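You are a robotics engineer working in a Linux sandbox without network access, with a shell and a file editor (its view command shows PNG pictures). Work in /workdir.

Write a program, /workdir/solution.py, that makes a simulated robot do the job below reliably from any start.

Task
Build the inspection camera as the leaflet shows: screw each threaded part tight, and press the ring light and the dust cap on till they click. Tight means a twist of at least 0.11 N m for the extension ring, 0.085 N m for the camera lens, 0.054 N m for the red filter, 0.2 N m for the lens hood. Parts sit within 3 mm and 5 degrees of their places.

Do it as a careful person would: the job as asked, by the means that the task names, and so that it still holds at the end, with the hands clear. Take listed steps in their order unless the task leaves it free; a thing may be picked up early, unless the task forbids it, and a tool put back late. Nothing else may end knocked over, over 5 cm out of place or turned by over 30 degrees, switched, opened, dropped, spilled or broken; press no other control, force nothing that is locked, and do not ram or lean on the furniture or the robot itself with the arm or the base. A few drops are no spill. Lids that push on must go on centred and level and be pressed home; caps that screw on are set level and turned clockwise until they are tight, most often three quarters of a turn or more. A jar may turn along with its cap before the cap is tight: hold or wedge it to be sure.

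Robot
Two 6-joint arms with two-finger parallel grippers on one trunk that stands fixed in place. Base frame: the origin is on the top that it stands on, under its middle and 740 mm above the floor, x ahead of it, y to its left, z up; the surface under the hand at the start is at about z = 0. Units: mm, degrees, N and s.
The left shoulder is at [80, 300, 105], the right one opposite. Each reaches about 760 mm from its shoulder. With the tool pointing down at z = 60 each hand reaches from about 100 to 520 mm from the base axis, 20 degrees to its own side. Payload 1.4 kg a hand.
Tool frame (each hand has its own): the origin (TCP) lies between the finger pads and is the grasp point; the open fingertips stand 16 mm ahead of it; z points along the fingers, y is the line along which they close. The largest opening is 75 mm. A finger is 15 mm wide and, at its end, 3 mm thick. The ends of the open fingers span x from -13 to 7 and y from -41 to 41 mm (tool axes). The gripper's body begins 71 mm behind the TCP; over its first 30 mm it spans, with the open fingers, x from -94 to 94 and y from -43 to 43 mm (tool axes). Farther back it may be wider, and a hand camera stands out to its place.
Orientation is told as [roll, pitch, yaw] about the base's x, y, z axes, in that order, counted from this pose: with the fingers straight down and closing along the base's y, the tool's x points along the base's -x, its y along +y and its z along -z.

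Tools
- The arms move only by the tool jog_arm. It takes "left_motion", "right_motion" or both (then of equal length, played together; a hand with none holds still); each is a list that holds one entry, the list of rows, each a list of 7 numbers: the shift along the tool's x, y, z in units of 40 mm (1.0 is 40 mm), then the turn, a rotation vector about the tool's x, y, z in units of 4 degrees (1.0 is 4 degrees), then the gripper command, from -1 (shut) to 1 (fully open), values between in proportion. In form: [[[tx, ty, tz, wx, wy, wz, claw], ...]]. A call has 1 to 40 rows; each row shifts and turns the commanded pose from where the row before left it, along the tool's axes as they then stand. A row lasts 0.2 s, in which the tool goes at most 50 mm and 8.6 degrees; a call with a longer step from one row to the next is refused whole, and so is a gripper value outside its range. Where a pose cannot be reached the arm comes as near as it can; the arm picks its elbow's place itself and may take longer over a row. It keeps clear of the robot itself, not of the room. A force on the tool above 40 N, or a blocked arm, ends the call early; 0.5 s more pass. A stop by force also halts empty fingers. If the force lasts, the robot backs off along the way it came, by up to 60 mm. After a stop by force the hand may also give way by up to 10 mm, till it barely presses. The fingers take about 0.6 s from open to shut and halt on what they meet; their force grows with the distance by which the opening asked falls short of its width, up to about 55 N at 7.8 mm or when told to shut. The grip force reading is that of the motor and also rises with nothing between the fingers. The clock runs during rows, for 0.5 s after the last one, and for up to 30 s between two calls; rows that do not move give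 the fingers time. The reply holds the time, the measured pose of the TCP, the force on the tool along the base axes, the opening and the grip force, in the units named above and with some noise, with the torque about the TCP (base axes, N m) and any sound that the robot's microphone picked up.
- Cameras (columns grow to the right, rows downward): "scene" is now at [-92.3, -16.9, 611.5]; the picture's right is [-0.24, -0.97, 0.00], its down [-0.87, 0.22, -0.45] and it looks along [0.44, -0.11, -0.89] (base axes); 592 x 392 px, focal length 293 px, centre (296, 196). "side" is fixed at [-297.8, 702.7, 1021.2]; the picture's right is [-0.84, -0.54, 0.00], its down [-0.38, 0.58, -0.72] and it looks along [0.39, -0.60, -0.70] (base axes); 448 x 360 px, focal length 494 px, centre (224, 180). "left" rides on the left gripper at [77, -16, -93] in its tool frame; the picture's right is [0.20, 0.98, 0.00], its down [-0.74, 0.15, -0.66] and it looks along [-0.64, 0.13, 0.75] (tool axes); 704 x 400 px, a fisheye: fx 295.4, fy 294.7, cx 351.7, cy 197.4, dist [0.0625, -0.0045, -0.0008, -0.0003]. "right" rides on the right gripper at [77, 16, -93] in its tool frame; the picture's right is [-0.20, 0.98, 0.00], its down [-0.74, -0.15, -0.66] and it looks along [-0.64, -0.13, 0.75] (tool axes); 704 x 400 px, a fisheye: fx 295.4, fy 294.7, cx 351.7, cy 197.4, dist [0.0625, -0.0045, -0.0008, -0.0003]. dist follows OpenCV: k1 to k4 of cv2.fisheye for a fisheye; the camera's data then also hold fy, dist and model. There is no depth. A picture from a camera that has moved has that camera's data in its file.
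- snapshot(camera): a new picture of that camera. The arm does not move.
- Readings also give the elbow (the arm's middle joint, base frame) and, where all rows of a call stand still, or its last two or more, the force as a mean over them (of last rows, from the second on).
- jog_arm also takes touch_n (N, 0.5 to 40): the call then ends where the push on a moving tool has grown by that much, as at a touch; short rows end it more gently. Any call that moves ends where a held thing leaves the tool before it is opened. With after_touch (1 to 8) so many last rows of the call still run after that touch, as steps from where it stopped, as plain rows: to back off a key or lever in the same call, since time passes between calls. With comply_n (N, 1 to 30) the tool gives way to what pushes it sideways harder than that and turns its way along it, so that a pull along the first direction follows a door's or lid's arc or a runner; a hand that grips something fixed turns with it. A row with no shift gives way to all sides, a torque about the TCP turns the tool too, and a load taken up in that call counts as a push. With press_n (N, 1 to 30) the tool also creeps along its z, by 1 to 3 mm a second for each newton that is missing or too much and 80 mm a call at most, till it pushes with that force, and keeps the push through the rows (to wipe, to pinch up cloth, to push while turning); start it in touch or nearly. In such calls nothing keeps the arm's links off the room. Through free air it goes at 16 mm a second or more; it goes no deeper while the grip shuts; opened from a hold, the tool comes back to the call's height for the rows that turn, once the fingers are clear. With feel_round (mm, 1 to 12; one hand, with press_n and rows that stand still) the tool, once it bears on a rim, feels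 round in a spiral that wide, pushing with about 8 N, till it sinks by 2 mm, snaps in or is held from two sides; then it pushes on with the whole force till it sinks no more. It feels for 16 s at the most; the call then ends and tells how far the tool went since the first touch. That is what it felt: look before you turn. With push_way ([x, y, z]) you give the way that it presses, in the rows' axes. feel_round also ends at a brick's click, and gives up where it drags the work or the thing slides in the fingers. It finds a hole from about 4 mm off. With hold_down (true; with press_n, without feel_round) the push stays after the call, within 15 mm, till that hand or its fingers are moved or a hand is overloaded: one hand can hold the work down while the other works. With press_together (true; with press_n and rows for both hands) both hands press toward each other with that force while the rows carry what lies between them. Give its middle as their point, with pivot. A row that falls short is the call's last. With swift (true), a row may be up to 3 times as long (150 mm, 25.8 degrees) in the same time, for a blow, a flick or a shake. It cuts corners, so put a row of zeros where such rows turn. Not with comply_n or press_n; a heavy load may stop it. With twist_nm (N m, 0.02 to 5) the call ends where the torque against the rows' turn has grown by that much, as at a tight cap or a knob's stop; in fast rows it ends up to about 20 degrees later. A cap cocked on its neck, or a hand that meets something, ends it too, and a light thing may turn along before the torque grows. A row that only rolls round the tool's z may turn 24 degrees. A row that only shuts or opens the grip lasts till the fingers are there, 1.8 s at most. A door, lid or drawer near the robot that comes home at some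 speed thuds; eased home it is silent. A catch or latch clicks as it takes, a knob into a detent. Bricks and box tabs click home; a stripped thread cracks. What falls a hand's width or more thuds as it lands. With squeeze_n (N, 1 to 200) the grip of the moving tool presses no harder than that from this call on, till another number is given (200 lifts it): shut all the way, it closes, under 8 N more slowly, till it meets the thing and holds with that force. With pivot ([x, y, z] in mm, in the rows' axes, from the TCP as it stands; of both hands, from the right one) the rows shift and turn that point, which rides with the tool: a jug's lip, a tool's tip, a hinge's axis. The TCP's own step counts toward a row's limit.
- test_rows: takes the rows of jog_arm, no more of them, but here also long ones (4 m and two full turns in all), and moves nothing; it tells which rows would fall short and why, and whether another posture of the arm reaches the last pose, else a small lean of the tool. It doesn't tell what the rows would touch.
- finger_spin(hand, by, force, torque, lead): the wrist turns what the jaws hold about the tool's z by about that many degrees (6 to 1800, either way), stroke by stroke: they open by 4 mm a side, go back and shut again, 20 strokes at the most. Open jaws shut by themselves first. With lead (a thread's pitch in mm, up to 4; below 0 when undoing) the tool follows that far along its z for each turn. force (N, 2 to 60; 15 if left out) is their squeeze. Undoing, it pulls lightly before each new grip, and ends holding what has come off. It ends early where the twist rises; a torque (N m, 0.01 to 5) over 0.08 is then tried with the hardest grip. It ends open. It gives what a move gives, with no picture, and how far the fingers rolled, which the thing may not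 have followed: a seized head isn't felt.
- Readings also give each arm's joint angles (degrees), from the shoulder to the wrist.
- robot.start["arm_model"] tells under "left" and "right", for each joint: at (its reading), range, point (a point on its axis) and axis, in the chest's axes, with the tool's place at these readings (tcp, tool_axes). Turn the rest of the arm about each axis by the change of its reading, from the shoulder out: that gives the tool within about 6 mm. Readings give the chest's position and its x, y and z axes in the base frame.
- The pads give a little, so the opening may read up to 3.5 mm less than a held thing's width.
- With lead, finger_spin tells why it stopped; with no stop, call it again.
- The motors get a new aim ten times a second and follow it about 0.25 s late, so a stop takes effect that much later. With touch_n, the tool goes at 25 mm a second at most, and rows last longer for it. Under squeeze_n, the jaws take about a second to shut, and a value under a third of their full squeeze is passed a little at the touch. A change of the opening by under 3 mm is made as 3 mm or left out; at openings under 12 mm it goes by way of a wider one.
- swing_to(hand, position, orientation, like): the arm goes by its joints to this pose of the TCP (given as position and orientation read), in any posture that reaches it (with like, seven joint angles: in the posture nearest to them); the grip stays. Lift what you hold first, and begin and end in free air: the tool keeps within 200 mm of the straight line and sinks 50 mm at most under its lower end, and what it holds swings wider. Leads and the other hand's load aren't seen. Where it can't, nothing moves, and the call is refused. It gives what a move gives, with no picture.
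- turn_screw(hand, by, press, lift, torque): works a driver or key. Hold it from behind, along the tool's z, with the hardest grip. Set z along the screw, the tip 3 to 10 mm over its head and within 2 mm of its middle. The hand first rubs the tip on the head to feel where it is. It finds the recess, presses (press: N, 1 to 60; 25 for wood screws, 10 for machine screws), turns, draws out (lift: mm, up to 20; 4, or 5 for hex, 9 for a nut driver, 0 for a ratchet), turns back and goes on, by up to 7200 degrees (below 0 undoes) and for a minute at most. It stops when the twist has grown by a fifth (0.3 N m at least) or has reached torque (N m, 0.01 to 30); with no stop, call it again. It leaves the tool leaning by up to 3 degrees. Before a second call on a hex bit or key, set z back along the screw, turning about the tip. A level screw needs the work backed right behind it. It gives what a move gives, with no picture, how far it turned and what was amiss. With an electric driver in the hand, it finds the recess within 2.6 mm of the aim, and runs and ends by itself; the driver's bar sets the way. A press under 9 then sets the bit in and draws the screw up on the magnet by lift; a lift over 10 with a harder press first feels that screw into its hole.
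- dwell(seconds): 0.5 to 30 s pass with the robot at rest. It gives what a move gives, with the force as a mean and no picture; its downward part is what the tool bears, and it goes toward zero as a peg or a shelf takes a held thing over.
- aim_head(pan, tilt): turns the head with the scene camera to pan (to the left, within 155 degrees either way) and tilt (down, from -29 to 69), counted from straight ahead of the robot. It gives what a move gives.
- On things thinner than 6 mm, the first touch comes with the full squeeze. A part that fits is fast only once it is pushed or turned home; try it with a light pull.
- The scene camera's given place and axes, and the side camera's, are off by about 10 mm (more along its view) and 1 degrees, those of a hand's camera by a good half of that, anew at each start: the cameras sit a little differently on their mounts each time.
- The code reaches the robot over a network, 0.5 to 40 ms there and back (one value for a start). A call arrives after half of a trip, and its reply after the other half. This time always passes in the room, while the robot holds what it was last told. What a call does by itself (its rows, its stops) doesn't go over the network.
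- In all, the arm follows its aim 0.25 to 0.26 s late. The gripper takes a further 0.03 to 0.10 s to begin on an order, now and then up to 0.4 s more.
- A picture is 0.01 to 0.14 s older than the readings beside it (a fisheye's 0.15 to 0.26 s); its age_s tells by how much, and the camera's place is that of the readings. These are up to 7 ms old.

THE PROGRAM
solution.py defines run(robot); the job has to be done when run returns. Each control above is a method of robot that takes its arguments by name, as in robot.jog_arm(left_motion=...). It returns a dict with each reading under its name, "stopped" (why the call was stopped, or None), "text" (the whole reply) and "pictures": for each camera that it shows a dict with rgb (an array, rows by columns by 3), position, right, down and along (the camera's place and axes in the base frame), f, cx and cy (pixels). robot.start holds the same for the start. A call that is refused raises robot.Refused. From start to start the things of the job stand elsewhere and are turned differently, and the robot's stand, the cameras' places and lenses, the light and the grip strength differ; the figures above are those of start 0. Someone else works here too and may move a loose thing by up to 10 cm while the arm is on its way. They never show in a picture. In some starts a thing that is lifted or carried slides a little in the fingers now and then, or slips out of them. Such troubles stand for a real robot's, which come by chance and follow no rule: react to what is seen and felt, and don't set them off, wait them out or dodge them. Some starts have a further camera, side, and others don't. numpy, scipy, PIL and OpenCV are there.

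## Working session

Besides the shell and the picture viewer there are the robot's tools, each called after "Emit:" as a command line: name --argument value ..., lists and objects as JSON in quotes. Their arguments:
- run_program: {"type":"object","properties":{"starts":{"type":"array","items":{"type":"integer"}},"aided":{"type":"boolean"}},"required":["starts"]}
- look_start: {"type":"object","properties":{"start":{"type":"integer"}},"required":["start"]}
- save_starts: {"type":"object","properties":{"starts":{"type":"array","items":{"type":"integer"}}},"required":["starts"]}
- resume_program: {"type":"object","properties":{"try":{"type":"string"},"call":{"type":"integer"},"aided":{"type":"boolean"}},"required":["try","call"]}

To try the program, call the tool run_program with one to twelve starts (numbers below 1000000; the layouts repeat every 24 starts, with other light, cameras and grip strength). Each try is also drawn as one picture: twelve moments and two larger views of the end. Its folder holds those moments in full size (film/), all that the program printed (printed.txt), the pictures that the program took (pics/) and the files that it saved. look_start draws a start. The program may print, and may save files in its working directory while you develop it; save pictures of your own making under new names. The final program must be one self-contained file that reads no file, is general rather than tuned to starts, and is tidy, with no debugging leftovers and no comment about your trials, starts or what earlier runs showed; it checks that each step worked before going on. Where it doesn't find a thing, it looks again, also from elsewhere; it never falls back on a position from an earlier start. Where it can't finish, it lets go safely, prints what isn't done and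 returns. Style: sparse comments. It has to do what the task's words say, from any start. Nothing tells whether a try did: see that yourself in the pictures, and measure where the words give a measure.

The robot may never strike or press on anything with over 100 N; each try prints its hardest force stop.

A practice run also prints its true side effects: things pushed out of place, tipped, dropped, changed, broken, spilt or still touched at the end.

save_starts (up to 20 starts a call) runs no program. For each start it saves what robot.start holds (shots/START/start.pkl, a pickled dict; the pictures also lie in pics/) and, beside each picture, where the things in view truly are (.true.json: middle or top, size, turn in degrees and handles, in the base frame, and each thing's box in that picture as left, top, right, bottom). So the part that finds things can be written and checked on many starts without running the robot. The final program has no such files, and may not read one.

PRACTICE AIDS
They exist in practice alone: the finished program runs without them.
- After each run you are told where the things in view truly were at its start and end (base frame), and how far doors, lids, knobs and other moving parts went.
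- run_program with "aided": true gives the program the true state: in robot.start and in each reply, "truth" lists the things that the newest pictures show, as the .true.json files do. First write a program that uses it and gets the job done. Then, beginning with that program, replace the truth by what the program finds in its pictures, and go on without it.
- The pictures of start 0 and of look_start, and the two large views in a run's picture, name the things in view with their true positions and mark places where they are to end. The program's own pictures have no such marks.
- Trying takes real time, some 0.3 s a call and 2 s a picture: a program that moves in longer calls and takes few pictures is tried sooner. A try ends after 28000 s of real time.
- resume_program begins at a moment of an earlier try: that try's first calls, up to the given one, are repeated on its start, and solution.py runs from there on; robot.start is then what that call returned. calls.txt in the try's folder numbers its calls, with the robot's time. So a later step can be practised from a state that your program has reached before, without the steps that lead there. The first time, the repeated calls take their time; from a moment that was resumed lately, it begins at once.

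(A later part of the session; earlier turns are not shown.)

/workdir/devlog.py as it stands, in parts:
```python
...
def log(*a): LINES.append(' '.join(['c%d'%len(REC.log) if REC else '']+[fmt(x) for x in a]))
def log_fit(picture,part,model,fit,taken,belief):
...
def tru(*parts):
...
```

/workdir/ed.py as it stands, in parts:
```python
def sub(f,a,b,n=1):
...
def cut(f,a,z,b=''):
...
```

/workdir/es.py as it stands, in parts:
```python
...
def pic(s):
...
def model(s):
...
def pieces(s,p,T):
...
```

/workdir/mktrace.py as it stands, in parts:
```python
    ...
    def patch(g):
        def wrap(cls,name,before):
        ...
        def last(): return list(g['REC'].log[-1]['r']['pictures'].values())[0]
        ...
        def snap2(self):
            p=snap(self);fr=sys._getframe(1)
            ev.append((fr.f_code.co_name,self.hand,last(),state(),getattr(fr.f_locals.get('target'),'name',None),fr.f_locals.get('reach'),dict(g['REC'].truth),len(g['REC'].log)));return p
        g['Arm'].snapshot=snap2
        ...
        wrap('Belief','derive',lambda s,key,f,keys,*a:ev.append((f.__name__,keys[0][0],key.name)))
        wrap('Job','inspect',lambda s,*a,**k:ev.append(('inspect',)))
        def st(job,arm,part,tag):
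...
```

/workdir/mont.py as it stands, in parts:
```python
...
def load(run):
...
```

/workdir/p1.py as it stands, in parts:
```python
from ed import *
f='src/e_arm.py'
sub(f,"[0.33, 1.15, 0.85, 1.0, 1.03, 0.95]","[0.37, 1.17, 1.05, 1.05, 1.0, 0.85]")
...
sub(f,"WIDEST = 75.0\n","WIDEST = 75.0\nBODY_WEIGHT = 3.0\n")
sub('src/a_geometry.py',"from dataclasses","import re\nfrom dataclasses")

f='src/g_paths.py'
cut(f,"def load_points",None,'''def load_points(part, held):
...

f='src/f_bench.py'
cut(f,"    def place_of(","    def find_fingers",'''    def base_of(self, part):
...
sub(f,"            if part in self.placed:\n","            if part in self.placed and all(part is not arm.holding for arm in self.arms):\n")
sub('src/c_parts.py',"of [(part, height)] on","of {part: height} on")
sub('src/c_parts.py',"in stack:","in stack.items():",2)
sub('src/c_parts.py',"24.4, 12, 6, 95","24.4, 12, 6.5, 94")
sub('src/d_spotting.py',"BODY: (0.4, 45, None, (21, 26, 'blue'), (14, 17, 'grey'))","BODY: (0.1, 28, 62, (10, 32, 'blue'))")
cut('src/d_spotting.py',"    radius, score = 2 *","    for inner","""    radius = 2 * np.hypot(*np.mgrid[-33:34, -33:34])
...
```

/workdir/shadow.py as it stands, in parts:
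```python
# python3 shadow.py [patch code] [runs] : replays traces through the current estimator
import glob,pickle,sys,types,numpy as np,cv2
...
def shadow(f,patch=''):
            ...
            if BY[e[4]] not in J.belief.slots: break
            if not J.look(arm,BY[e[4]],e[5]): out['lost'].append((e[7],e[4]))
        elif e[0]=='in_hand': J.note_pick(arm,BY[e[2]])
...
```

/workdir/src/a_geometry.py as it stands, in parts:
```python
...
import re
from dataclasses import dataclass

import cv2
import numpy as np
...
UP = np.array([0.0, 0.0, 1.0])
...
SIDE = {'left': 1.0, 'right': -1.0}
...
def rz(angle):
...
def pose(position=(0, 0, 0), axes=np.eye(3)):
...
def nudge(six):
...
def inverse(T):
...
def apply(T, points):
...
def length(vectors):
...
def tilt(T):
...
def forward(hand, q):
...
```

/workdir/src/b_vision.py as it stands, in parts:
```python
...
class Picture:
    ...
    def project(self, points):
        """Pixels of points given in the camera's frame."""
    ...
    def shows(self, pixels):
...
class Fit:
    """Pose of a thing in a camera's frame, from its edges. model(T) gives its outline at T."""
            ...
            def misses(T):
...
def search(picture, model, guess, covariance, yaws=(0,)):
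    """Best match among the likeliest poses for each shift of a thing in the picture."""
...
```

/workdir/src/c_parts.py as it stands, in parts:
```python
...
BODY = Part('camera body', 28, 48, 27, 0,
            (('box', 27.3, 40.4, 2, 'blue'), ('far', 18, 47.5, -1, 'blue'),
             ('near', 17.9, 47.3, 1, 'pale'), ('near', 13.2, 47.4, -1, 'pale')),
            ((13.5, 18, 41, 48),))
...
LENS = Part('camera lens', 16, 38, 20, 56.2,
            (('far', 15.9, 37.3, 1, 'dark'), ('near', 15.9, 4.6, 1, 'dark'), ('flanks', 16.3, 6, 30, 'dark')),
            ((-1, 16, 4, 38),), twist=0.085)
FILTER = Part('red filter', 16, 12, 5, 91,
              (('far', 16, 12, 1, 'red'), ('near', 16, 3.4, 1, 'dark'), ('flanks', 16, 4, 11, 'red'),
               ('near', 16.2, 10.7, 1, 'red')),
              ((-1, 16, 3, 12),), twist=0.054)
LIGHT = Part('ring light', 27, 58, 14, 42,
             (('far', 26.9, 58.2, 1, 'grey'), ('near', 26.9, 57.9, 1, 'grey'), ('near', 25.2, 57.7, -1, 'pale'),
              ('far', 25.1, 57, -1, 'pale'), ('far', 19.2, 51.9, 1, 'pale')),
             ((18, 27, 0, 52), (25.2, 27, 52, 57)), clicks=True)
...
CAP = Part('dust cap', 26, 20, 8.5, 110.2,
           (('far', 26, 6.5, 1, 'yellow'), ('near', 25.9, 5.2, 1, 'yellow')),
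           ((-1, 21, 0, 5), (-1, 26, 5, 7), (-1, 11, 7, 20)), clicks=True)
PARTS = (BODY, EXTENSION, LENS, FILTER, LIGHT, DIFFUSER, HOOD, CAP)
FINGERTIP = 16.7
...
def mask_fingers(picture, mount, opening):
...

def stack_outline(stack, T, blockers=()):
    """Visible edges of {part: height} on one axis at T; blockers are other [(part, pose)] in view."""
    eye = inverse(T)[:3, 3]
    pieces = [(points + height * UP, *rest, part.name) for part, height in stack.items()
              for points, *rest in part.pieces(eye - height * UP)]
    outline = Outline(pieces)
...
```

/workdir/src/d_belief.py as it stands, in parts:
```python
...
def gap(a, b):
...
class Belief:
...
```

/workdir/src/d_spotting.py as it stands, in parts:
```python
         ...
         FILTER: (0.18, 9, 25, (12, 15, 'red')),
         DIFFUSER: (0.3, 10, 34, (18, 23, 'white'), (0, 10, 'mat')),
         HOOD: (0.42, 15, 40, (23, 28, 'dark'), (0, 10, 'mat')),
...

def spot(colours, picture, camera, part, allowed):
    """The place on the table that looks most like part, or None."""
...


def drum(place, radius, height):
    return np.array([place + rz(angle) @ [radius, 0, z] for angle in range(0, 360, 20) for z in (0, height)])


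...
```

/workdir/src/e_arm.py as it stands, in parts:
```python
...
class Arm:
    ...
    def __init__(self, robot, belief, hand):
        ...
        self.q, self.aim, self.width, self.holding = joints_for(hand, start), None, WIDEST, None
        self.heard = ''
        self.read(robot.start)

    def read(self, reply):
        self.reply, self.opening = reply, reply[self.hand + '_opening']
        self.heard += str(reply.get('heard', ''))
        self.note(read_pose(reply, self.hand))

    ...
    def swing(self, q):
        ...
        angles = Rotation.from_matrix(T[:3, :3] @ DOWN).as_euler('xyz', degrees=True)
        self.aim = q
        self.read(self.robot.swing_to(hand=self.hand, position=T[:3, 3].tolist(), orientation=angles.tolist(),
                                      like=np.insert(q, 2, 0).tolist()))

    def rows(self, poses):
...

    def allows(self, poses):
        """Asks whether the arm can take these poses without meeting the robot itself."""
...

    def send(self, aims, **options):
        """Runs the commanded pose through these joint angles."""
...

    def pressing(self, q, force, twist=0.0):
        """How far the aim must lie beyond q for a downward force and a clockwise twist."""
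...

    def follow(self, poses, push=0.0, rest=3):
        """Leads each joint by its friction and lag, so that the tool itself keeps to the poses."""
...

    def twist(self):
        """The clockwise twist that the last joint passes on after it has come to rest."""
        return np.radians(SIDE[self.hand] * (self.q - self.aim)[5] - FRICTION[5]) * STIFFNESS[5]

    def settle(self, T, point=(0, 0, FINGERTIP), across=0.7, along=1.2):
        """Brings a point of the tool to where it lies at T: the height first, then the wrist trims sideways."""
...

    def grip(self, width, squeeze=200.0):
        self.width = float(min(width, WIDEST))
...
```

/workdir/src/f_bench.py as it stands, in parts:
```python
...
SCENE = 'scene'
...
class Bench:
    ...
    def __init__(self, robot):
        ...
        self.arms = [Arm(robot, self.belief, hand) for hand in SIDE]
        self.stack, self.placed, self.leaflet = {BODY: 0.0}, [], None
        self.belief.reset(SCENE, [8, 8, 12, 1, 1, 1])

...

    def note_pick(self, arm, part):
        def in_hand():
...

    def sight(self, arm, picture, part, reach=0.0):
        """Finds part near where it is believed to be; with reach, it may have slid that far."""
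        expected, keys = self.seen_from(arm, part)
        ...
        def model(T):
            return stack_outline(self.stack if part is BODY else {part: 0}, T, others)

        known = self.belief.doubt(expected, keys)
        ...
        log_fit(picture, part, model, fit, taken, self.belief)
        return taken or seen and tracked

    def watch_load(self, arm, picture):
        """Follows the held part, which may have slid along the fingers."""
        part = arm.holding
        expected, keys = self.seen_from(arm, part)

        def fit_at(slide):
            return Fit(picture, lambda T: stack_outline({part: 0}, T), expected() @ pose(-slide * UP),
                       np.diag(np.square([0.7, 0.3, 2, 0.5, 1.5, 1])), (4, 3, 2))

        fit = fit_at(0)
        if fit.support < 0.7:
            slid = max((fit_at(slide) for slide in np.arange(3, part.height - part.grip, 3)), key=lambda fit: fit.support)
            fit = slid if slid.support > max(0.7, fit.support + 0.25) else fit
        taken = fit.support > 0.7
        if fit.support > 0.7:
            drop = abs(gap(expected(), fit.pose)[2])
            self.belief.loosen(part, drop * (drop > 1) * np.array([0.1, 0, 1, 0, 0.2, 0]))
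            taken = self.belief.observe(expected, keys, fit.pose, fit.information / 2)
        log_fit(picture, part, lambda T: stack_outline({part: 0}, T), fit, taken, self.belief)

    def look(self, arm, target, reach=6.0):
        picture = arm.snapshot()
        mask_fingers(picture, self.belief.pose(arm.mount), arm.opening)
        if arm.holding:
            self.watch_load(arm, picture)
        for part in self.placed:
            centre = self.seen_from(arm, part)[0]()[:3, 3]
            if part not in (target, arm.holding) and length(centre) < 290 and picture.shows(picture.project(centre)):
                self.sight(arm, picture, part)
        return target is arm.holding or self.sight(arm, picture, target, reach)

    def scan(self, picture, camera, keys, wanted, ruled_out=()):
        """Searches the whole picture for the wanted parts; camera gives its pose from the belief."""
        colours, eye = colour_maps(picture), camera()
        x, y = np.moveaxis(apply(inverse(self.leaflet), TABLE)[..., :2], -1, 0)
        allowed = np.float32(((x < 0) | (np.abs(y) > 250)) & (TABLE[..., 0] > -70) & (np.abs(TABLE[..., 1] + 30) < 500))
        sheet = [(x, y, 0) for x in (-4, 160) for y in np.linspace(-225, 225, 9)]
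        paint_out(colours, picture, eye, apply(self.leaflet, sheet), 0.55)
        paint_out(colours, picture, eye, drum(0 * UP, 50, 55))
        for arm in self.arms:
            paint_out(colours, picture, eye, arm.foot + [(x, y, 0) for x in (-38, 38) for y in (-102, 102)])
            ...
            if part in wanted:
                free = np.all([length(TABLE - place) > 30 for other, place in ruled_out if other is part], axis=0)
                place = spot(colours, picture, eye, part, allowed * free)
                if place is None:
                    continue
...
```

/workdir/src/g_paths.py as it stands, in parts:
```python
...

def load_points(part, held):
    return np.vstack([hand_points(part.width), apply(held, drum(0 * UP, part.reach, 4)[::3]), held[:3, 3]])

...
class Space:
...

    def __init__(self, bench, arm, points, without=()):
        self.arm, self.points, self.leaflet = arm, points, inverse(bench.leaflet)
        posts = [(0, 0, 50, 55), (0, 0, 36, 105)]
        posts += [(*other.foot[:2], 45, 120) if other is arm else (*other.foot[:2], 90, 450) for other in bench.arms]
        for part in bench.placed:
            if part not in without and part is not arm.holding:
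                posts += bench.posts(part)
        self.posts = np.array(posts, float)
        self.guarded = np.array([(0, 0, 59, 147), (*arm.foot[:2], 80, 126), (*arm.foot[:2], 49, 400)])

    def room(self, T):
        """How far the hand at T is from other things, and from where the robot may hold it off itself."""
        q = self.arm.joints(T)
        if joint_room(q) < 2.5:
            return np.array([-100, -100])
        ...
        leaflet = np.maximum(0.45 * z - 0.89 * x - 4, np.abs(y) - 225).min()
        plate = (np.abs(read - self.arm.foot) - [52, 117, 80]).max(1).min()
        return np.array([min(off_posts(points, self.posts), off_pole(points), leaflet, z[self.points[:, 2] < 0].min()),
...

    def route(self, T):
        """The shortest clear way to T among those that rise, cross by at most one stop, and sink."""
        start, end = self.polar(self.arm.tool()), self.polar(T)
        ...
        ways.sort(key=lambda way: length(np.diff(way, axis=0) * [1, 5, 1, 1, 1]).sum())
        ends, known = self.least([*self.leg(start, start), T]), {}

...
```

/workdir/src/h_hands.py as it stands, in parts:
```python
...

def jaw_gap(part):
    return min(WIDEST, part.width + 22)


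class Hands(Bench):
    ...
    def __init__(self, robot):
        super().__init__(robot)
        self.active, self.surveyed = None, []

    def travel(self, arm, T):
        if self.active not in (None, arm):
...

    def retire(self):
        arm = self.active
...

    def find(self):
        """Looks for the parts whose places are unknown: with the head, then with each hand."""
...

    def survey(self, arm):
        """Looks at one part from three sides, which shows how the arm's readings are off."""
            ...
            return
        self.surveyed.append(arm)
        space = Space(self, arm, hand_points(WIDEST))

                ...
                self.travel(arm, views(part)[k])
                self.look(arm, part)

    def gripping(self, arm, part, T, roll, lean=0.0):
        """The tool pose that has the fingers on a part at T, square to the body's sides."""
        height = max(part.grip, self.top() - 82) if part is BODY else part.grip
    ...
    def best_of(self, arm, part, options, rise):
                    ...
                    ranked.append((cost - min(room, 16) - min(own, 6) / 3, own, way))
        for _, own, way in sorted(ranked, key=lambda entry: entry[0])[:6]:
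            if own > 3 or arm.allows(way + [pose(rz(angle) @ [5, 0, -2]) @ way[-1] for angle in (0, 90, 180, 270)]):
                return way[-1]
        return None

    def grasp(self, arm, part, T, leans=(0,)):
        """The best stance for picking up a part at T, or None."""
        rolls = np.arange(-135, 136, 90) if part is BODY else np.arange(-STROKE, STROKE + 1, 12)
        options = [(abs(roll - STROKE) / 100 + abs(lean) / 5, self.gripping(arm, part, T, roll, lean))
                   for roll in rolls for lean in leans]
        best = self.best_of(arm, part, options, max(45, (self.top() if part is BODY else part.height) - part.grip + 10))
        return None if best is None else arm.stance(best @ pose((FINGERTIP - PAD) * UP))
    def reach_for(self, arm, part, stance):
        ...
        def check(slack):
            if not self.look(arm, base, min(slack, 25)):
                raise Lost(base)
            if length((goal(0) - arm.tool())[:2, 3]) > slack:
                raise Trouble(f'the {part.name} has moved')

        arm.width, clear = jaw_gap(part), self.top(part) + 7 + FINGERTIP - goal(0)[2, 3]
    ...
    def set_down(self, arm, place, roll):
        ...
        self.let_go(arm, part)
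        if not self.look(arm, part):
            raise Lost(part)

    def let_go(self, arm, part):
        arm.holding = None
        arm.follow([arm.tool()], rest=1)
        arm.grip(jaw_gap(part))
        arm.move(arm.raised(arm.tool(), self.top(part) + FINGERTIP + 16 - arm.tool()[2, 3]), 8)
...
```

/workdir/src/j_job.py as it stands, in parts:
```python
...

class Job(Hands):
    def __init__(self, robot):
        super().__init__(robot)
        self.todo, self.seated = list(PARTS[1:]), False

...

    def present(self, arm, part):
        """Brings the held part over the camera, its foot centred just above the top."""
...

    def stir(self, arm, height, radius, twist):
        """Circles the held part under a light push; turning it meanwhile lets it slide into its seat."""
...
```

View /workdir/v/a.png

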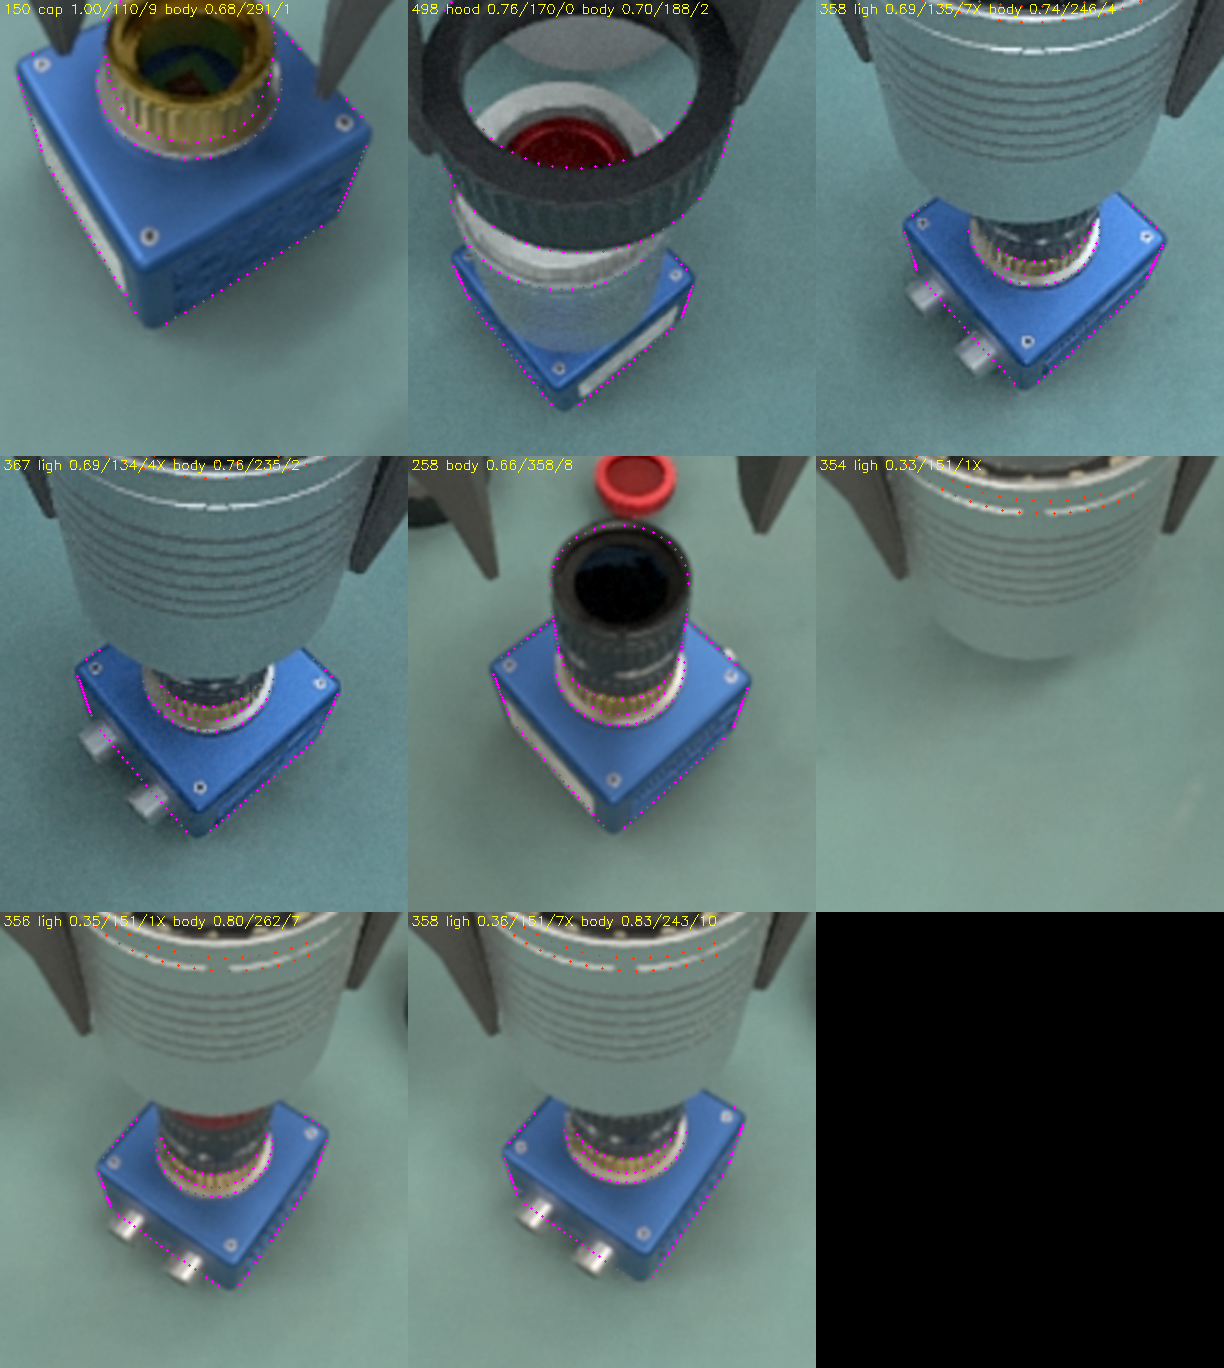

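```bash
cd /workdir && cat > /tmp/t.py <<'EOF'
import sys;sys.path.insert(0,'/workdir')
from es import *
def groups(name):
    g=(('loose',[s for s in S if s['part']==name and len(s['stack'])==1 and not s['held'] and length(s['pose'][:3,3])<215]),('held',[s for s in S if s['part']==name and s['held']]),('top',[s for s in S if len(s['stack'])>1 and list(s['stack'])[-1]==name]))
    return [(t,[(s,pic(s)) for s in [s for s in sel if s['support']>0.6][::max(1,len(sel)//20)]]) for t,sel in g]
def trial(part,i,alts):
    G=groups(part.name);old=part.edges
    for e in alts:
        part.edges=old[:i]+(e,)+old[i+1:];line=''
        for t,sel in G:
            a=[]
            for s,p in sel:
                T=Fit(p,model(s),s['pose'],np.diag(np.square([1,1,1,.5,.5,3])),(3,2)).pose
                mi,st=pieces(s,p,T).get('%s%d%s'%(SH[part.name],i,e[0][:2]),([],[]))
                if len(mi)>4: a.append((np.mean((abs(mi)<1.2)&(st>2.5)),np.median(mi),np.median(st)))
            if a: a=np.array(a);line+=' | %s s%.2f m%.1f±%.1f g%.0f'%(t,a[:,0].mean(),np.median(a[:,1]),a[:,1].std(),np.median(a[:,2]))
        print(part.name,e,line)
    part.edges=old
trial(FILTER,1,[('near',16,3.4,1,c) for c in('dark','red','grey')])
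trial(LENS,1,[('near',15.9,4.6,1,c) for c in('dark','grey')])
trial(LIGHT,0,[('far',26.9,58.2,1,c) for c in('grey','pale')]+[('far',26.6,58,1,'grey')])
trial(LIGHT,2,[('near',25.2,57.7,-1,c) for c in('pale','grey')])
EOF
export OMP_NUM_THREADS=1; python3 /tmp/t.py
```

```text
red filter ('near', 16, 3.4, 1, 'dark')  | loose s0.98 m-0.2±0.2 g19 | held s0.41 m-0.8±1.4 g3 | top s0.74 m0.3±0.5 g7
red filter ('near', 16, 3.4, 1, 'red')  | loose s0.65 m-0.7±0.7 g17 | held s0.99 m0.1±0.2 g12 | top s0.99 m0.2±0.1 g12
red filter ('near', 16, 3.4, 1, 'grey')  | loose s0.46 m-1.7±1.2 g20 | held s0.93 m0.1±0.2 g17 | top s0.91 m0.1±0.1 g16
camera lens ('near', 15.9, 4.6, 1, 'dark')  | loose s0.98 m-0.0±0.2 g15 | held s0.65 m-0.1±0.5 g15 | top s0.92 m0.1±0.2 g18
camera lens ('near', 15.9, 4.6, 1, 'grey')  | loose s0.02 m-1.9±1.4 g2 | held s0.17 m-1.3±1.5 g2 | top s0.04 m-2.8±2.2 g0
ring light ('far', 26.9, 58.2, 1, 'grey')  | loose s0.81 m-0.4±0.5 g17 | held s0.50 m-1.1±0.6 g9 | top s0.98 m0.1±0.3 g18
ring light ('far', 26.9, 58.2, 1, 'pale')  | loose s0.69 m-0.4±0.7 g22 | held s0.20 m-1.1±1.1 g7 | top s0.91 m0.1±0.3 g21
ring light ('far', 26.6, 58, 1, 'grey')  | loose s0.90 m0.1±0.4 g17 | held s0.71 m-0.4±0.6 g8 | top s0.97 m0.6±0.2 g18
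ring light ('near', 25.2, 57.7, -1, 'pale')  | loose s0.85 m-0.1±0.3 g33 | held s0.41 m-1.0±0.8 g39 | top s0.97 m-0.0±0.2 g35
ring light ('near', 25.2, 57.7, -1, 'grey')  | loose s0.76 m-0.0±0.4 g11 | held s0.39 m-1.0±0.8 g12 | top s0.85 m0.1±0.2 g11
```

```bash
cd /workdir && cat > /tmp/t.py <<'EOF'
import pickle,numpy as np,glob
outs=pickle.load(open('/tmp/shadow.pkl','rb'))
for r in outs:
    print(r['run'],' '.join('c%d:%s:%.2f/%d/%.0f/d%.0f'%(f['call'],f['part'].split()[-1][:3],f['support'],f['count'],np.sqrt(f['known'][:2,:2].max()),np.linalg.norm(f['pose'][:3,3])) for f in r['fits'] if not f['target'] and f['held']!=f['part'] and f['support']<0.55))
# who was moved, when, and where the hands were
for f in sorted(glob.glob('/workdir/runs/01[3-8]_start*/log.pkl')):
    d=pickle.load(open(f,'rb'));last={t['name']:(t['centre'],0) for t in d['start'].get('truth') or []}
    for i,e in enumerate(d['log']):
        for t in e['r'].get('truth') or []:
            if t['name'] in last:
                a,j=last[t['name']];b=t['centre']
                if np.hypot(a[0]-b[0],a[1]-b[1])>30 and abs(a[2]-b[2])<1 and t['foot_top_z'][0]<1:
                    H=[min((np.array(x['r'][h+'_position']) for h in('left','right')),key=lambda p:np.linalg.norm(p-a)).round().tolist() for x in (next(x for x in d['log'][i-1::-1] if 'left_position' in x['r']),e) if 'left_position' in x['r']]
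                    print(f.split('/')[-2],j,i+1,t['name'],a,b,H)
            last[t['name']]=(t['centre'],i+1)
EOF
python3 /tmp/t.py
```

```text
17.4 
18.0 c67:hoo:0.51/235/1/d278 c89:hoo:0.54/235/1/d272 c103:hoo:0.52/235/1/d269
18.10 
18.11 c24:rin:0.21/185/7/d244 c26:rin:0.31/186/5/d269
18.12 c16:hoo:0.50/235/5/d289 c32:hoo:0.42/210/4/d267
18.14 
18.2 
18.5 
18.8 
013_start5 46 47 ring light [245.0, -6.0, 29.0] [195.0, -86.0, 29.0] [[234.0, -430.0, 137.0], [227.0, -14.0, 125.0]]
013_start5 77 78 ring light [187.0, -80.0, 29.0] [218.0, -89.0, 29.0] [[135.0, -106.0, 70.0], [236.0, -423.0, 140.0]]
013_start6 5 6 ring light [389.0, -297.0, 29.0] [415.0, -361.0, 29.0] [[400.0, -292.0, 123.0], [230.0, -428.0, 141.0]]
013_start7 14 15 camera body [271.0, 188.0, 24.0] [307.0, 152.0, 24.0] [[273.0, 199.0, 122.0], [274.0, 193.0, 99.0]]
013_start9 155 156 lens hood [233.0, -47.0, 11.0] [315.0, -22.0, 11.0] [[400.0, -20.0, 44.0], [233.0, -35.0, 96.0]]
015_start4 18 19 camera body [215.0, -95.0, 24.0] [167.0, -44.0, 24.0] [[235.0, -98.0, 107.0], [234.0, -97.0, 100.0]]
015_start6 992 993 lens hood [299.0, 56.0, 11.0] [275.0, -12.0, 11.0] [[292.0, 45.0, 93.0], [294.0, 44.0, 48.0]]
018_start0 137 138 camera body [175.0, -53.0, 24.0] [217.0, -49.0, 24.0] [[181.0, -54.0, 73.0], [178.0, -30.0, 71.0]]
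018_start12 334 335 ring light [92.0, -111.0, 29.0] [-2.0, -128.0, 29.0] [[282.0, 121.0, 139.0], [90.0, -115.0, 116.0]]
```

```bash
cd /workdir && cat > /tmp/p.py <<'EOF'
from ed import *
sub('src/c_parts.py',"('near', 16, 3.4, 1, 'dark')","('near', 16, 3.4, 1, 'red')")
sub('src/c_parts.py',"('far', 26.9, 58.2, 1, 'grey')","('far', 26.7, 58, 1, 'grey')")
# ---- spotting
sub('src/d_spotting.py',"DIFFUSER: (0.3,","DIFFUSER: (0.5,")
cut('src/d_spotting.py',"def spot(colours","def drum(",'''def spot(colours, picture, camera, part, weights):
    """The place on the table that looks most like part, or None."""
    least, height, bare, *rings = RINGS[part]
    radius = 2 * np.hypot(*np.mgrid[-33:34, -33:34])
    score = weights * share(from_above(colours['mat'], picture, camera, height), np.abs(radius - bare) <= 3) ** 3
    for inner, outer, colour in rings:
        score = score * share(from_above(colours[colour], picture, camera, height), (radius >= inner) & (radius <= outer))
    log('spot', part.name, score.max() / weights.max())
    return TABLE[np.unravel_index(score.argmax(), score.shape)] if score.max() > least else None


''')
# ---- arm
cut('src/e_arm.py',"    def allows(","    def send(",'''    def allows(self, way, end=()):
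        """Asks whether the arm can go this way, and on through the poses of end, without meeting the robot."""
        way = way[::-(1 + len(way) // 30)][::-1]
        rows = self.rows([forward(self.hand, self.joints(T)) for T in [*way, *end]])
        short = self.robot.test_rows(**{self.hand + '_motion': [rows]}).get(self.hand + ' hand would fall short', '')
        log('tested', len(way), len(end), short[:90])
        return all(end and int(row) <= len(way) for row in re.findall(r'\\d+', short.partition('(')[0]))

''')
cut('src/e_arm.py',"    def twist(self):","    def settle(",'''    def twist(self):
        return self.reply[self.hand + '_ft_torque'][2]

''')
cut('src/e_arm.py',"    def pressing(","    def follow(",'''    def pressing(self, q, force):
        """How far the aim must lie beyond q for a downward force."""
        return -np.degrees(np.degrees(self.jacobian(q)[2]) * force / 1000 / STIFFNESS)

''')
sub('src/e_arm.py',"""    def grip(self, width""","""    def relax(self):
        self.follow([self.tool()], rest=1)

    def grip(self, width""")
sub('src/e_arm.py',"""        self.aim = q
        self.read(self.robot.swing_to(hand=self.hand, position=T[:3, 3].tolist(), orientation=angles.tolist(),
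                                      like=np.insert(q, 2, 0).tolist()))
""","""        reply = self.robot.swing_to(hand=self.hand, position=T[:3, 3].tolist(), orientation=angles.tolist(),
                                    like=np.insert(q, 2, 0).tolist())
        self.aim = q
        self.read(reply)
""")
# ---- bench
sub('src/f_bench.py',"        self.stack, self.placed, self.leaflet = {BODY: 0.0}, [], None\n","        self.stack, self.placed, self.misses, self.leaflet = {BODY: 0.0}, [], [], None\n")
sub('src/f_bench.py',"    def note_pick(",'''    def note_loss(self, part):
        if part in self.placed:
            self.placed.remove(part)
            self.misses.append((part, self.belief.pose(part)[:3, 3]))
        if part is not BODY:
            self.stack.pop(part, None)

    def note_pick(''')
sub('src/f_bench.py','''part, reach=0.0):
        """Finds part near where it is believed to be; with reach, it may have slid that far."""''','''part, reach=0.0, ignoring=None):
        """Seeks part within reach of where it is believed to be: True if it is there, None if that is unclear."""''')
sub('src/f_bench.py',"""            return stack_outline(self.stack if part is BODY else {part: 0}, T, others)
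""","""            return stack_outline(self.stack if part is BODY else {part: 0}, T, others, ignoring)
""")
sub('src/c_parts.py',"def stack_outline(stack, T, blockers=()):","def stack_outline(stack, T, blockers=(), ignoring=None):")
sub('src/c_parts.py',"for part, height in stack.items()\n              for points","for part, height in stack.items() if part is not ignoring\n              for points")
sub('src/f_bench.py',"        return taken or seen and tracked","        if taken or seen and tracked:\n            return True\n        return False if fit.count > 90 and fit.support < 0.33 else None")
cut('src/f_bench.py',"    def watch_load(","    def scan(",'''    def watch_load(self, arm, picture):
        """Follows the held part, which may have slid in the fingers."""
        part = arm.holding
        expected, keys = self.seen_from(arm, part)
        doubt = np.diag(np.square([1.5, 0.3, 2, 0.3, 2, 1]))

        def model(T):
            return stack_outline(self.stack if part is BODY else {part: 0}, T)

        fit = Fit(picture, model, expected(), doubt / 2, (4, 3, 2))
        if fit.support < 0.65:
            starts = [search(picture, model, expected() @ pose(-slide * UP), doubt)
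                      for slide in np.arange(0, part.height - part.grip, 4)]
            slid = max((Fit(picture, model, start, doubt) for start in starts), key=lambda fit: fit.support)
            fit = slid if slid.support > fit.support + 0.15 else fit
        taken = False
        if fit.support > 0.6:
            shift = gap(expected(), fit.pose) * [1, 0, 1, 0, 1, 0]
            self.belief.loosen(part, shift * (length(shift * [1, 0, 1, 0, 0.5, 0]) > 1.5))
            taken = self.belief.observe(expected, keys, fit.pose, fit.information / 2, 60)
        log_fit(picture, part, model, fit, taken, self.belief)

    def view(self, arm):
        picture = arm.snapshot()
        mask_fingers(picture, self.belief.pose(arm.mount), arm.opening)
        return picture

    def look(self, arm, target, reach=6.0, ignoring=None):
        """Checks every part in the hand's view, and above all the target."""
        picture = self.view(arm)
        if arm.holding:
            self.watch_load(arm, picture)
        for part in [part for part in self.placed if part not in (target, arm.holding)]:
            centre = self.seen_from(arm, part)[0]()[:3, 3]
            if length(centre) < 290 and picture.shows(picture.project(centre)):
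                if self.sight(arm, picture, part) is False and not self.sight(arm, picture, part, 25):
                    log('GONE', tru(part))
                    self.note_loss(part)
        if target is not arm.holding and not any(self.sight(arm, picture, target, r, ignoring) for r in (reach, 25)):
            raise Lost(target)
        return picture

    def measure(self, arm, part):
        """How far part is from its seat on the camera, as a nudge; None if it is not on the camera."""
        picture = self.look(arm, BODY, ignoring=part)
        base, doubt = self.seen_from(arm, BODY)[0](), np.diag(np.square([3, 3, 2, 3, 3, 1]))
        below = {other: height for other, height in self.stack.items() if other is not part}
        seat, rim = base @ pose(part.seat * UP), max(height + other.height for other, height in below.items())

        def model(T):
            return stack_outline({part: 0}, T, [(other, base @ pose(height * UP)) for other, height in below.items()])

        fits = [Fit(picture, model, seat, doubt / 4, (3, 2, 2))]
        for rise in np.arange(0, rim - part.seat + 4, 4) if fits[0].support < 0.85 else ():
            fits.append(Fit(picture, model, search(picture, model, seat @ pose(rise * UP), doubt), doubt))
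        fit = max(fits, key=lambda fit: fit.support + 0.08 * (fit is fits[0]))
        log_fit(picture, part, model, fit, True, self.belief)
        log('measured', part.name, fit.support, gap(seat, fit.pose))
        return gap(seat, fit.pose) if fit.support > 0.65 else None

''')
sub('src/f_bench.py',"wanted, ruled_out=()):","wanted, leniency=1.0):")
sub('src/f_bench.py',"""                free = np.all([length(TABLE - place) > 30 for other, place in ruled_out if other is part], axis=0)
                place = spot(colours, picture, eye, part, allowed * free)
""","""                misses = sum(length(TABLE - place) < 35 for other, place in self.misses if other is part)
                place = spot(colours, picture, eye, part, leniency * allowed * 0.65 ** misses)
""")
# ---- paths
cut('src/g_paths.py',"    def __init__(self, bench","    def room(",'''    def __init__(self, bench, arm, points, without=()):
        self.arm, self.points, self.leaflet = arm, points, inverse(bench.leaflet)
        self.feet = [other.foot for other in bench.arms]
        posts = [(0, 0, 50, 55), (0, 0, 36, 105)]
        posts += [(*other.foot[:2], 45, 120) if other is arm else (*other.foot[:2], 90, 450) for other in bench.arms]
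        for part in bench.placed:
            if part not in without and all(part is not other.holding for other in bench.arms):
                posts += bench.posts(part)
        if BODY not in bench.placed and len(bench.stack) > 2:
            posts.append((*bench.place_of(BODY)[:2], 130, bench.top()))
        self.posts = np.array(posts, float)
        self.guarded = np.array([(0, 0, 59, 147)] + [(x, y, *size) for x, y, _ in self.feet for size in ((80, 126), (49, 400))])

''')
sub('src/g_paths.py',"plate = (np.abs(read - self.arm.foot) - [52, 117, 80]).max(1).min()","plate = (np.abs(read[:, None] - self.feet) - [52, 117, 80]).max(-1).min()")
sub('src/g_paths.py','''    def route(self, T):
        """The shortest clear way to T among those that rise, cross by at most one stop, and sink."""''','''    def routes(self, T, tight=False):
        """Clear ways to T, the shortest first, among those that rise, cross by at most one stop, and sink."""''')
cut('src/g_paths.py',"        ends, known =",None,'''        room, own = self.least([*self.leg(start, start), T])
        needed = (np.clip(room - 1, -5, 3), np.clip(own - 3, -60, -8)) if tight else (np.clip(room - 1, 4, 14), min(0, own - 1))
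        known = {}

        def clear(a, b):
            if (*a, *b) not in known:
                known[(*a, *b)] = all((self.room(step) > needed).all() for step in self.leg(a, b))
            return known[(*a, *b)]

        tried = []
        for way in ways:
            legs = [(a, b) for a, b in zip(way, way[1:]) if length(a - b) > 0.5] or [(start, end)]
            if all(clear(a, b) for a, b in legs) and np.ravel(legs).tolist() not in tried:
                tried.append(np.ravel(legs).tolist())
                yield [step for a, b in legs for step in self.leg(a, b)]
''')
sub('src/g_paths.py','''def load_points(part, held):
    return np.vstack([hand_points(part.width), apply(held, drum(0 * UP, part.reach, 4)[::3]), held[:3, 3]])''','''def load_points(part, held, slide=0.0):
    foot = np.vstack([drum(0 * UP, part.reach, 4)[::3], 0 * UP])
    return np.vstack([hand_points(part.width), apply(held, foot), apply(held, foot) + slide * UP])''')
# ---- hands
sub('src/a_geometry.py',"from dataclasses import dataclass\n","from dataclasses import dataclass\nfrom itertools import islice\n")
sub('src/h_hands.py',"self.active, self.surveyed = None, []","self.active, self.surveyed, self.setbacks = None, [], 0")
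cut('src/h_hands.py',"    def travel(","    def retire(",'''    def choose(self, arm):
        if self.active not in (None, arm):
            self.retire()
        self.active = arm

    def space(self, arm, slide=0.0):
        if arm.holding:
            return Space(self, arm, load_points(arm.holding, self.belief.pose(arm.holding), slide))
        return Space(self, arm, hand_points(max(arm.width, arm.opening)))

    def route(self, arm, T):
        """A way to T; if possible, one that stays clear even if the load slides down."""
        slide = arm.holding.height - arm.holding.grip if arm.holding else 0
        for slide, tight in dict.fromkeys([(slide, False), (0, False), (0, True)]):
            space = self.space(arm, slide)
            for way in islice(space.routes(T, tight), 6):
                if space.least(way)[1] > 50 * self.setbacks or arm.allows(way):
                    return way
        raise Trouble('there is no clear way')

    def travel(self, arm, T):
        self.choose(arm)
        arm.follow(self.route(arm, T))
        if (np.abs(arm.aim - arm.q) > 1.6 * FRICTION + 0.7).any() and arm.holding is not BODY:
            log('resync', arm.aim - arm.q)
            arm.swing(arm.q)

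''')
cut('src/h_hands.py',"    def find(self):","    def survey(",'''    def scan_with_head(self, pan, leniency):
        self.robot.aim_head(pan=pan, tilt=58 if pan else 62)
        picture = Picture(self.robot.snapshot(camera=SCENE)['pictures'][SCENE])
        if self.leaflet is None:
            self.leaflet = spot_leaflet(colour_maps(picture), picture, picture.given)[1]
        self.scan(picture, lambda: picture.given @ self.belief.pose(SCENE), [SCENE], self.missing(), leniency)

    def scan_with_hand(self, arm):
        picture, wanted = self.view(arm), self.missing()
        self.scan(picture, arm.camera, arm.keys, wanted, 5)
        for part in wanted:
            if part in self.placed and not self.sight(arm, picture, part, 15):
                self.placed.remove(part)

    def find(self):
        """Looks for the parts whose places are unknown: with the head, then with each hand from several places."""
        for leniency in (1, 2.5):
            self.retire()
            for pan in (0, -35, 35):
                self.scan_with_head(pan, leniency)
                if not self.missing():
                    return
            for arm, (bearing, radius, roll) in [(arm, view) for views in (VIEWS[:1], VIEWS[1:]) for arm in self.arms for view in views]:
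                side = SIDE[arm.hand]
                T = arm.pointing(arm.foot + rz(side * bearing) @ [radius, 0, 135], side * roll)
                if (self.space(arm).room(T) > (14, 0)).all():
                    self.travel(arm, T)
                    self.scan_with_hand(arm)
                    if self.missing() and (bearing, radius, roll) == VIEWS[0]:
                        self.scan_with_head(35 * side, leniency)
                    if not self.missing():
                        return
        raise Trouble('not found: ' + ', '.join(part.name for part in self.missing()))

''')
sub('src/h_hands.py',"\n\n\ndef jaw_gap","\n# Places to search from: bearing outward and radius from the arm's foot, and roll.\nVIEWS = ((-20, 170, -100), (-70, 200, -60), (-45, 270, 0), (0, 270, 0), (20, 170, 100), (55, 190, 100))\n\n\ndef jaw_gap")
sub('src/h_hands.py',"        self.surveyed.append(arm)\n        space","        space")
sub('src/h_hands.py',"""                self.look(arm, part)

    def gripping""","""                self.look(arm, part)
        self.surveyed.append(arm)

    def gripping""")
cut('src/h_hands.py',"        for _, own, way in sorted(ranked","    def grasp(",'''        for _, own, way in sorted(ranked, key=lambda entry: entry[0])[:6]:
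            if own > 5 + 50 * self.setbacks:
                return way[-1]
            self.choose(arm)
            approach = next(space.routes(way[0]), None) or next(space.routes(way[0], tight=True), None)
            around = [pose(rz(angle) @ [5 + min(self.setbacks, 3), 0, -2]) @ way[-1] for angle in (0, 90, 180, 270)]
            if approach and arm.allows(approach, way + around):
                return way[-1]
        return None

''')
sub('src/h_hands.py',"""            if not self.look(arm, base, min(slack, 25)):
                raise Lost(base)
            if length((goal(0) - arm.tool())[:2, 3]) > slack:
                raise Trouble(f'the {part.name} has moved')
""","""            self.look(arm, base, slack)
            if length((goal(0) - arm.tool())[:2, 3]) > slack or self.missing():
                raise Trouble('something has been moved')
""")
sub('src/h_hands.py',"""        if not self.look(arm, part):
            raise Lost(part)
""","""        self.look(arm, part)
""")
sub('src/h_hands.py',"        arm.follow([arm.tool()], rest=1)\n","        arm.relax()\n")
# ---- job
sub('src/j_job.py',"class Job(Hands):","THREAD = 1050.0  # degrees until a thread begins to bind\nEASY_PUSH = 9\n\n\nclass Job(Hands):")
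sub('src/j_job.py',"self.todo, self.seated = list(PARTS[1:]), False","self.todo, self.seated, self.offered, self.turned = list(PARTS[1:]), False, None, 0.0")
cut('src/j_job.py',"    def present(","    def stir(",'''    def present(self, arm, part, roll):
        """Brings the held part beside the camera and then over it, its foot centred just above the top."""
        top, place = self.top(), self.place_of(BODY)

        def over(height, aside=0.0):
            return self.carrying(arm, self.place_of(BODY) + (top + height) * UP + aside, roll)

        def check(reach):
            self.look(arm, BODY, reach)
            held = self.belief.pose(part)
            if length(self.place_of(BODY) - place) > 25:
                raise Trouble('the camera body has been moved')
            if held[2, 3] > part.grip + FINGERTIP + 6 or tilt(held) > 6:
                raise Trouble(f'the {part.name} has slid in the fingers')

        sides = [arm.raised(over(0, side * over(0)[:3, 1]), 20) for side in (-62, 62)]
        sides = [T for T in sides if (self.space(arm).room(T) > (8, 0)).all()]
        if sides:
            self.travel(arm, min(sides, key=lambda T: length(T[:3, 3] - arm.foot)))
            check(15)
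        self.travel(arm, arm.raised(over(0), 18))
        check(6)
        arm.move(over(8), 6)
        for _ in range(2):
            check(3)
            arm.settle(over(4), self.belief.pose(part)[:3, 3], along=1.8)
        st(self, arm, part, 'over')

''')
cut('src/j_job.py',"        arm.holding = None\n        self.placed.remove(part)",None,'''        arm.holding, self.turned = None, 0.0
        self.placed.remove(part)
        self.stack[part] = part.seat + 1

    def screw(self, arm, part, first, last):
        """Turns the part stroke by stroke until it twice takes well over the twist asked; the push holds the body."""
        wanted, push, tight = max(0.24, 1.65 * part.twist), EASY_PUSH, 0
        T = arm.tool()
        while tight < 2:
            if self.turned > 1.5 * THREAD:
                self.turned = 0.7 * THREAD
                raise Trouble(f'the {part.name} does not get tight')
            dragged = length((arm.tool() - T)[:2, 3]) > 10
            if arm.stance(T)[0] - last < 12 or dragged:
                T = self.regrip(arm, part, first)
            angle = min(72 if self.turned < THREAD - 72 else 24, arm.stance(T)[0] - last) if push == EASY_PUSH else 11
            centre = self.place_of(BODY)
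            arm.turn(T, centre, angle, 6 if angle > 24 else 2, push)
            T, twist = pose(centre, rz(-angle)) @ pose(-centre) @ T, arm.twist()
            self.turned += angle
            self.stack[part] = part.seat + 1
            st(self, arm, part, '  turned %d p%d tw%.2f' % (self.turned, push, twist))
            tight = tight + 1 if twist > wanted and push > EASY_PUSH else 0
            if not tight:
                push = min(26, push + 6) if twist > 0.14 or dragged else EASY_PUSH
        log('tight after', self.turned)
        if self.turned < 0.6 * THREAD and self.setbacks < 3:
            arm.turn(T, centre, arm.stance(T)[0] - first, 4, EASY_PUSH)
            raise Lost(part)

    def regrip(self, arm, part, roll):
        arm.relax()
        arm.grip(part.width + 16)
        self.belief.loosen(BODY, JOSTLE)
        if length((self.gripping(arm, part, self.pose_of(part), roll) - arm.tool())[:2, 3]) > 5:
            self.look(arm, BODY, 15)
            arm.move(self.gripping(arm, part, self.pose_of(part), arm.stance()[0]), 4)
        now = arm.stance()[0]
        arm.turn(pose(UP) @ self.gripping(arm, part, self.pose_of(part), now), self.place_of(BODY), now - roll, 8)
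        self.look(arm, BODY)
        arm.settle(self.gripping(arm, part, self.pose_of(part), roll), across=0.9)
        self.shut_on(arm, part)
        return arm.tool()

    def press(self, arm, part):
        """Pushes harder and harder until the part clicks."""
        T = arm.tool()
        for force in (12, 18, 23, 28, 32, 36):
            if not arm.clicked:
                T[2, 3] = arm.tool()[2, 3] - 1
                arm.follow([T], push=force)
                st(self, arm, part, '  press %d' % force)

    def fasten(self, arm, part, first, last):
        if part is LIGHT:
            self.regrip(arm, part, arm.stance()[0])
        else:
            self.shut_on(arm, part)
        if part.twist:
            self.screw(arm, part, first, last)
        elif part.clicks:
            self.press(arm, part)
        else:
            arm.turn(arm.tool(), self.place_of(BODY), min(20, arm.stance()[0] - last), 4, 6)
        st(self, arm, part, 'done')
        self.stack[part] = part.seat
        self.let_go(arm, part)
        self.belief.loosen(BODY, JOSTLE)
        felt = part.twist or part.clicks and arm.clicked
        if felt:
            self.todo.remove(part)
        off = self.measure(arm, part)
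        log('MOUNTED', tru(part, BODY))
        if not felt:
            if off is None or length(off[:2]) > 2.5 or off[2] > 2.5 - part.clicks or length(off[3:5]) > 5:
                raise Lost(part)
            self.todo.remove(part)

    def seek_on_camera(self, arm, part, roll):
        """A part that got away may have stayed on the camera."""
        self.travel(arm, arm.raised(arm.pointing(self.place_of(BODY) + (self.top() + 25) * UP, roll), 35))
        off, self.offered = self.measure(arm, part), None
        if off is not None and length(off[:2]) < 6 and off[2] < 14:
            self.stack[part], self.offered = part.seat + max(off[2], 0), part
        elif off is not None:
            self.belief.reset(part, [3, 3, 2, 3, 3, 0], self.pose_of(BODY) @ pose(part.seat * UP) @ nudge(off))
            self.placed.append(part)

    def put_aside(self, arm):
        part, here = arm.holding, arm.tool()[:3, 3] * [1, 1, 0]
        for place in sorted(self.free_places(part, 45), key=lambda place: length(place - here)):
            stance = length(place - arm.foot) > 190 and self.grasp(arm, part, pose(place), arm.stance()[1:])
            if stance:
                return self.set_down(arm, place, stance[0])
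        raise Trouble(f'there is no room for the {part.name}')

    def advance(self, part):
        """One step toward having part on the camera."""
        if BODY not in self.placed or self.missing() and self.offered not in self.missing():
            return self.find()
        for arm in self.arms:
            if arm.holding:
                return self.put_aside(arm)
        if not self.seated:
            for arm in self.arms:
                self.survey(arm)
            if not self.missing():
                self.seat_body(must_move=False)
                self.seated = True
            return
        body = self.place_of(BODY)
        arms = sorted(self.arms, key=lambda arm: length(self.place_of(part) - arm.foot) + length(body - arm.foot))
        builders = {arm: span for arm in arms for span in [self.stroke(arm, part, body)] if span}
        for arm, (first, last) in builders.items():
            if part in self.missing():
                return self.seek_on_camera(arm, part, first)
            if part in self.stack:
                self.reach_for(arm, part, [max(last + 20, first - 90 * (self.setbacks % 2))])
                return self.fasten(arm, part, first, last)
            stance = self.grasp(arm, part, self.pose_of(part))
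            if stance:
                self.pick(arm, part, stance)
                self.offered, arm.clicked = part, False
                self.present(arm, part, first)
                self.insert(arm, part)
                return self.fasten(arm, part, first, last)

        def handy():
            places = [place for place in self.free_places(part, 25) if length(place - body) > 115
                      and any(185 < length(place - arm.foot) < 410 for arm in builders)]
            places.sort(key=lambda place: length(place - self.place_of(part)))
            return (place for place in places if any(self.grasp(arm, part, pose(place)) for arm in builders))

        self.offered = None
        if builders and self.carry(part, handy):
            return
        if builders and length(self.place_of(part) - body) > 150 or not self.seat_body(must_move=True):
            raise Lost(part)

    def recover(self, trouble):
        """Takes the load off the hand at work and lifts it."""
        if isinstance(trouble, Lost):
            self.note_loss(trouble.part)
        arm = self.active
        if arm and length((arm.tool() - self.parking(arm))[:3, 3]) > 30:
            if not arm.holding:
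                arm.relax()
                arm.grip(max(arm.width, jaw_gap(self.todo[0] if self.todo else CAP), arm.opening + 16 * (arm.width == 0)))
            arm.move(arm.raised(arm.tool(), 60), 8)

    def attempt(self, step):
        """Runs a step; if it goes wrong, brings the robot back to where it can go on."""
        for _ in range(3):
            try:
                return step()
            except (Trouble, self.robot.Refused) as trouble:
                log('TROUBLE', trouble, tru(*self.todo[:1], BODY))
                self.setbacks += 1
                step = partial(self.recover, trouble)

    def wake(self):
        for arm in self.arms:
            arm.swing(arm.joints(self.parking(arm)))
            self.find_fingers(arm)

    def build(self):
        self.wake()
        for part in PARTS[1:]:
            self.setbacks = 0
            for _ in range(24):
                if part in self.todo and self.setbacks < 7:
                    self.attempt(partial(self.advance, part))
            if part in self.todo:
                break
        for arm in self.arms * 2:
            if arm.holding:
                self.attempt(partial(self.put_aside, arm))
        self.attempt(self.retire)
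        print('Not mounted: ' + ', '.join(part.name for part in self.todo) if self.todo else 'The camera is built.')
''')
sub('src/a_geometry.py',"from itertools","from functools import partial\nfrom itertools")
sub('src/e_arm.py',"        self.heard = ''\n","        self.clicked = False\n")
sub('src/e_arm.py',"        self.heard += str(reply.get('heard', ''))\n","        self.clicked |= bool(re.search('snap|click', str(reply.get('heard'))))\n")
sub('shadow.py',"            if not J.look(arm,BY[e[4]],e[5]): out['lost'].append((e[7],e[4]))","            try: J.look(arm,BY[e[4]],e[5])\n            except m.Lost: out['lost'].append((e[7],e[4]))")
sub('mktrace.py',"fr=sys._getframe(1)\n","fr=sys._getframe(1);fr=fr.f_back if fr.f_code.co_name=='view' else fr\n")
sub('mktrace.py',"        wrap('Job','inspect',lambda s,*a,**k:ev.append(('inspect',)))","        wrap('Belief','loosen',lambda s,k,sp:sp is g['JOSTLE'] and ev.append(('inspect',)))")
EOF
PYTHONPATH=/workdir python3 /tmp/p.py && ./mk.sh e9.py; export OMP_NUM_THREADS=1; python3 shadow.py; python3 - <<'EOF'
import pickle
for r in pickle.load(open('/tmp/shadow.pkl','rb')):
    print(r['run'],[(f['call'],f['part'].split()[-1],round(float(f['support']),2)) for f in r['fits'] if f['held']==f['part'] and (not f['taken'] or r['run']=='18.8' and f['call']>318)])
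EOF
```

```text
xy rms 1.10 z mean -0.94 sd 1.48 worst [('18.0', 180, 'lens', [0.1, -0.3, -9.7]), ('18.12', 370, 'light', [2.0, 1.1, -1.5]), ('18.5', 75, 'ring', [0.8, 2.2, -0.5]), ('18.5', 305, 'filter', [2.3, -0.4, -1.1]), ('18.8', 167, 'lens', [0.4, 0.4, -3.1])]
surprise 50/90/99 [ 1.8  6.7 14.3] taken 0.99 held taken 0.99 target support [0.7  0.75 0.92]
 lost 18.0 139 camera body s0.17 n231 su2([7.4, -7.3, -0.0, 0.0, -0.1, -33.6], [2.0, 2.1, 0.3]) s0.22 n214 su2([-28.7, -13.8, 0.1, 0.0, 0.1, -29.7], [2.0, 2.1, 0.3])
 lost 18.12 336 ring light s0.07 n326 su8([17.9, 0.0, 0.0, -0.0, 0.0, 0.1], [3.4, 3.1, 0.7]) s0.11 n325 su8([33.7, 5.4, 0.0, -0.0, -0.0, 0.1], [3.4, 3.1, 0.7])
17.4 []
18.0 [(175, 'lens', 0.54)]
18.10 []
18.11 [(156, 'lens', 0.54)]
18.12 []
18.14 []
18.2 []
18.5 []
18.8 [(319, 'light', 0.76), (321, 'light', 0.86)]
```

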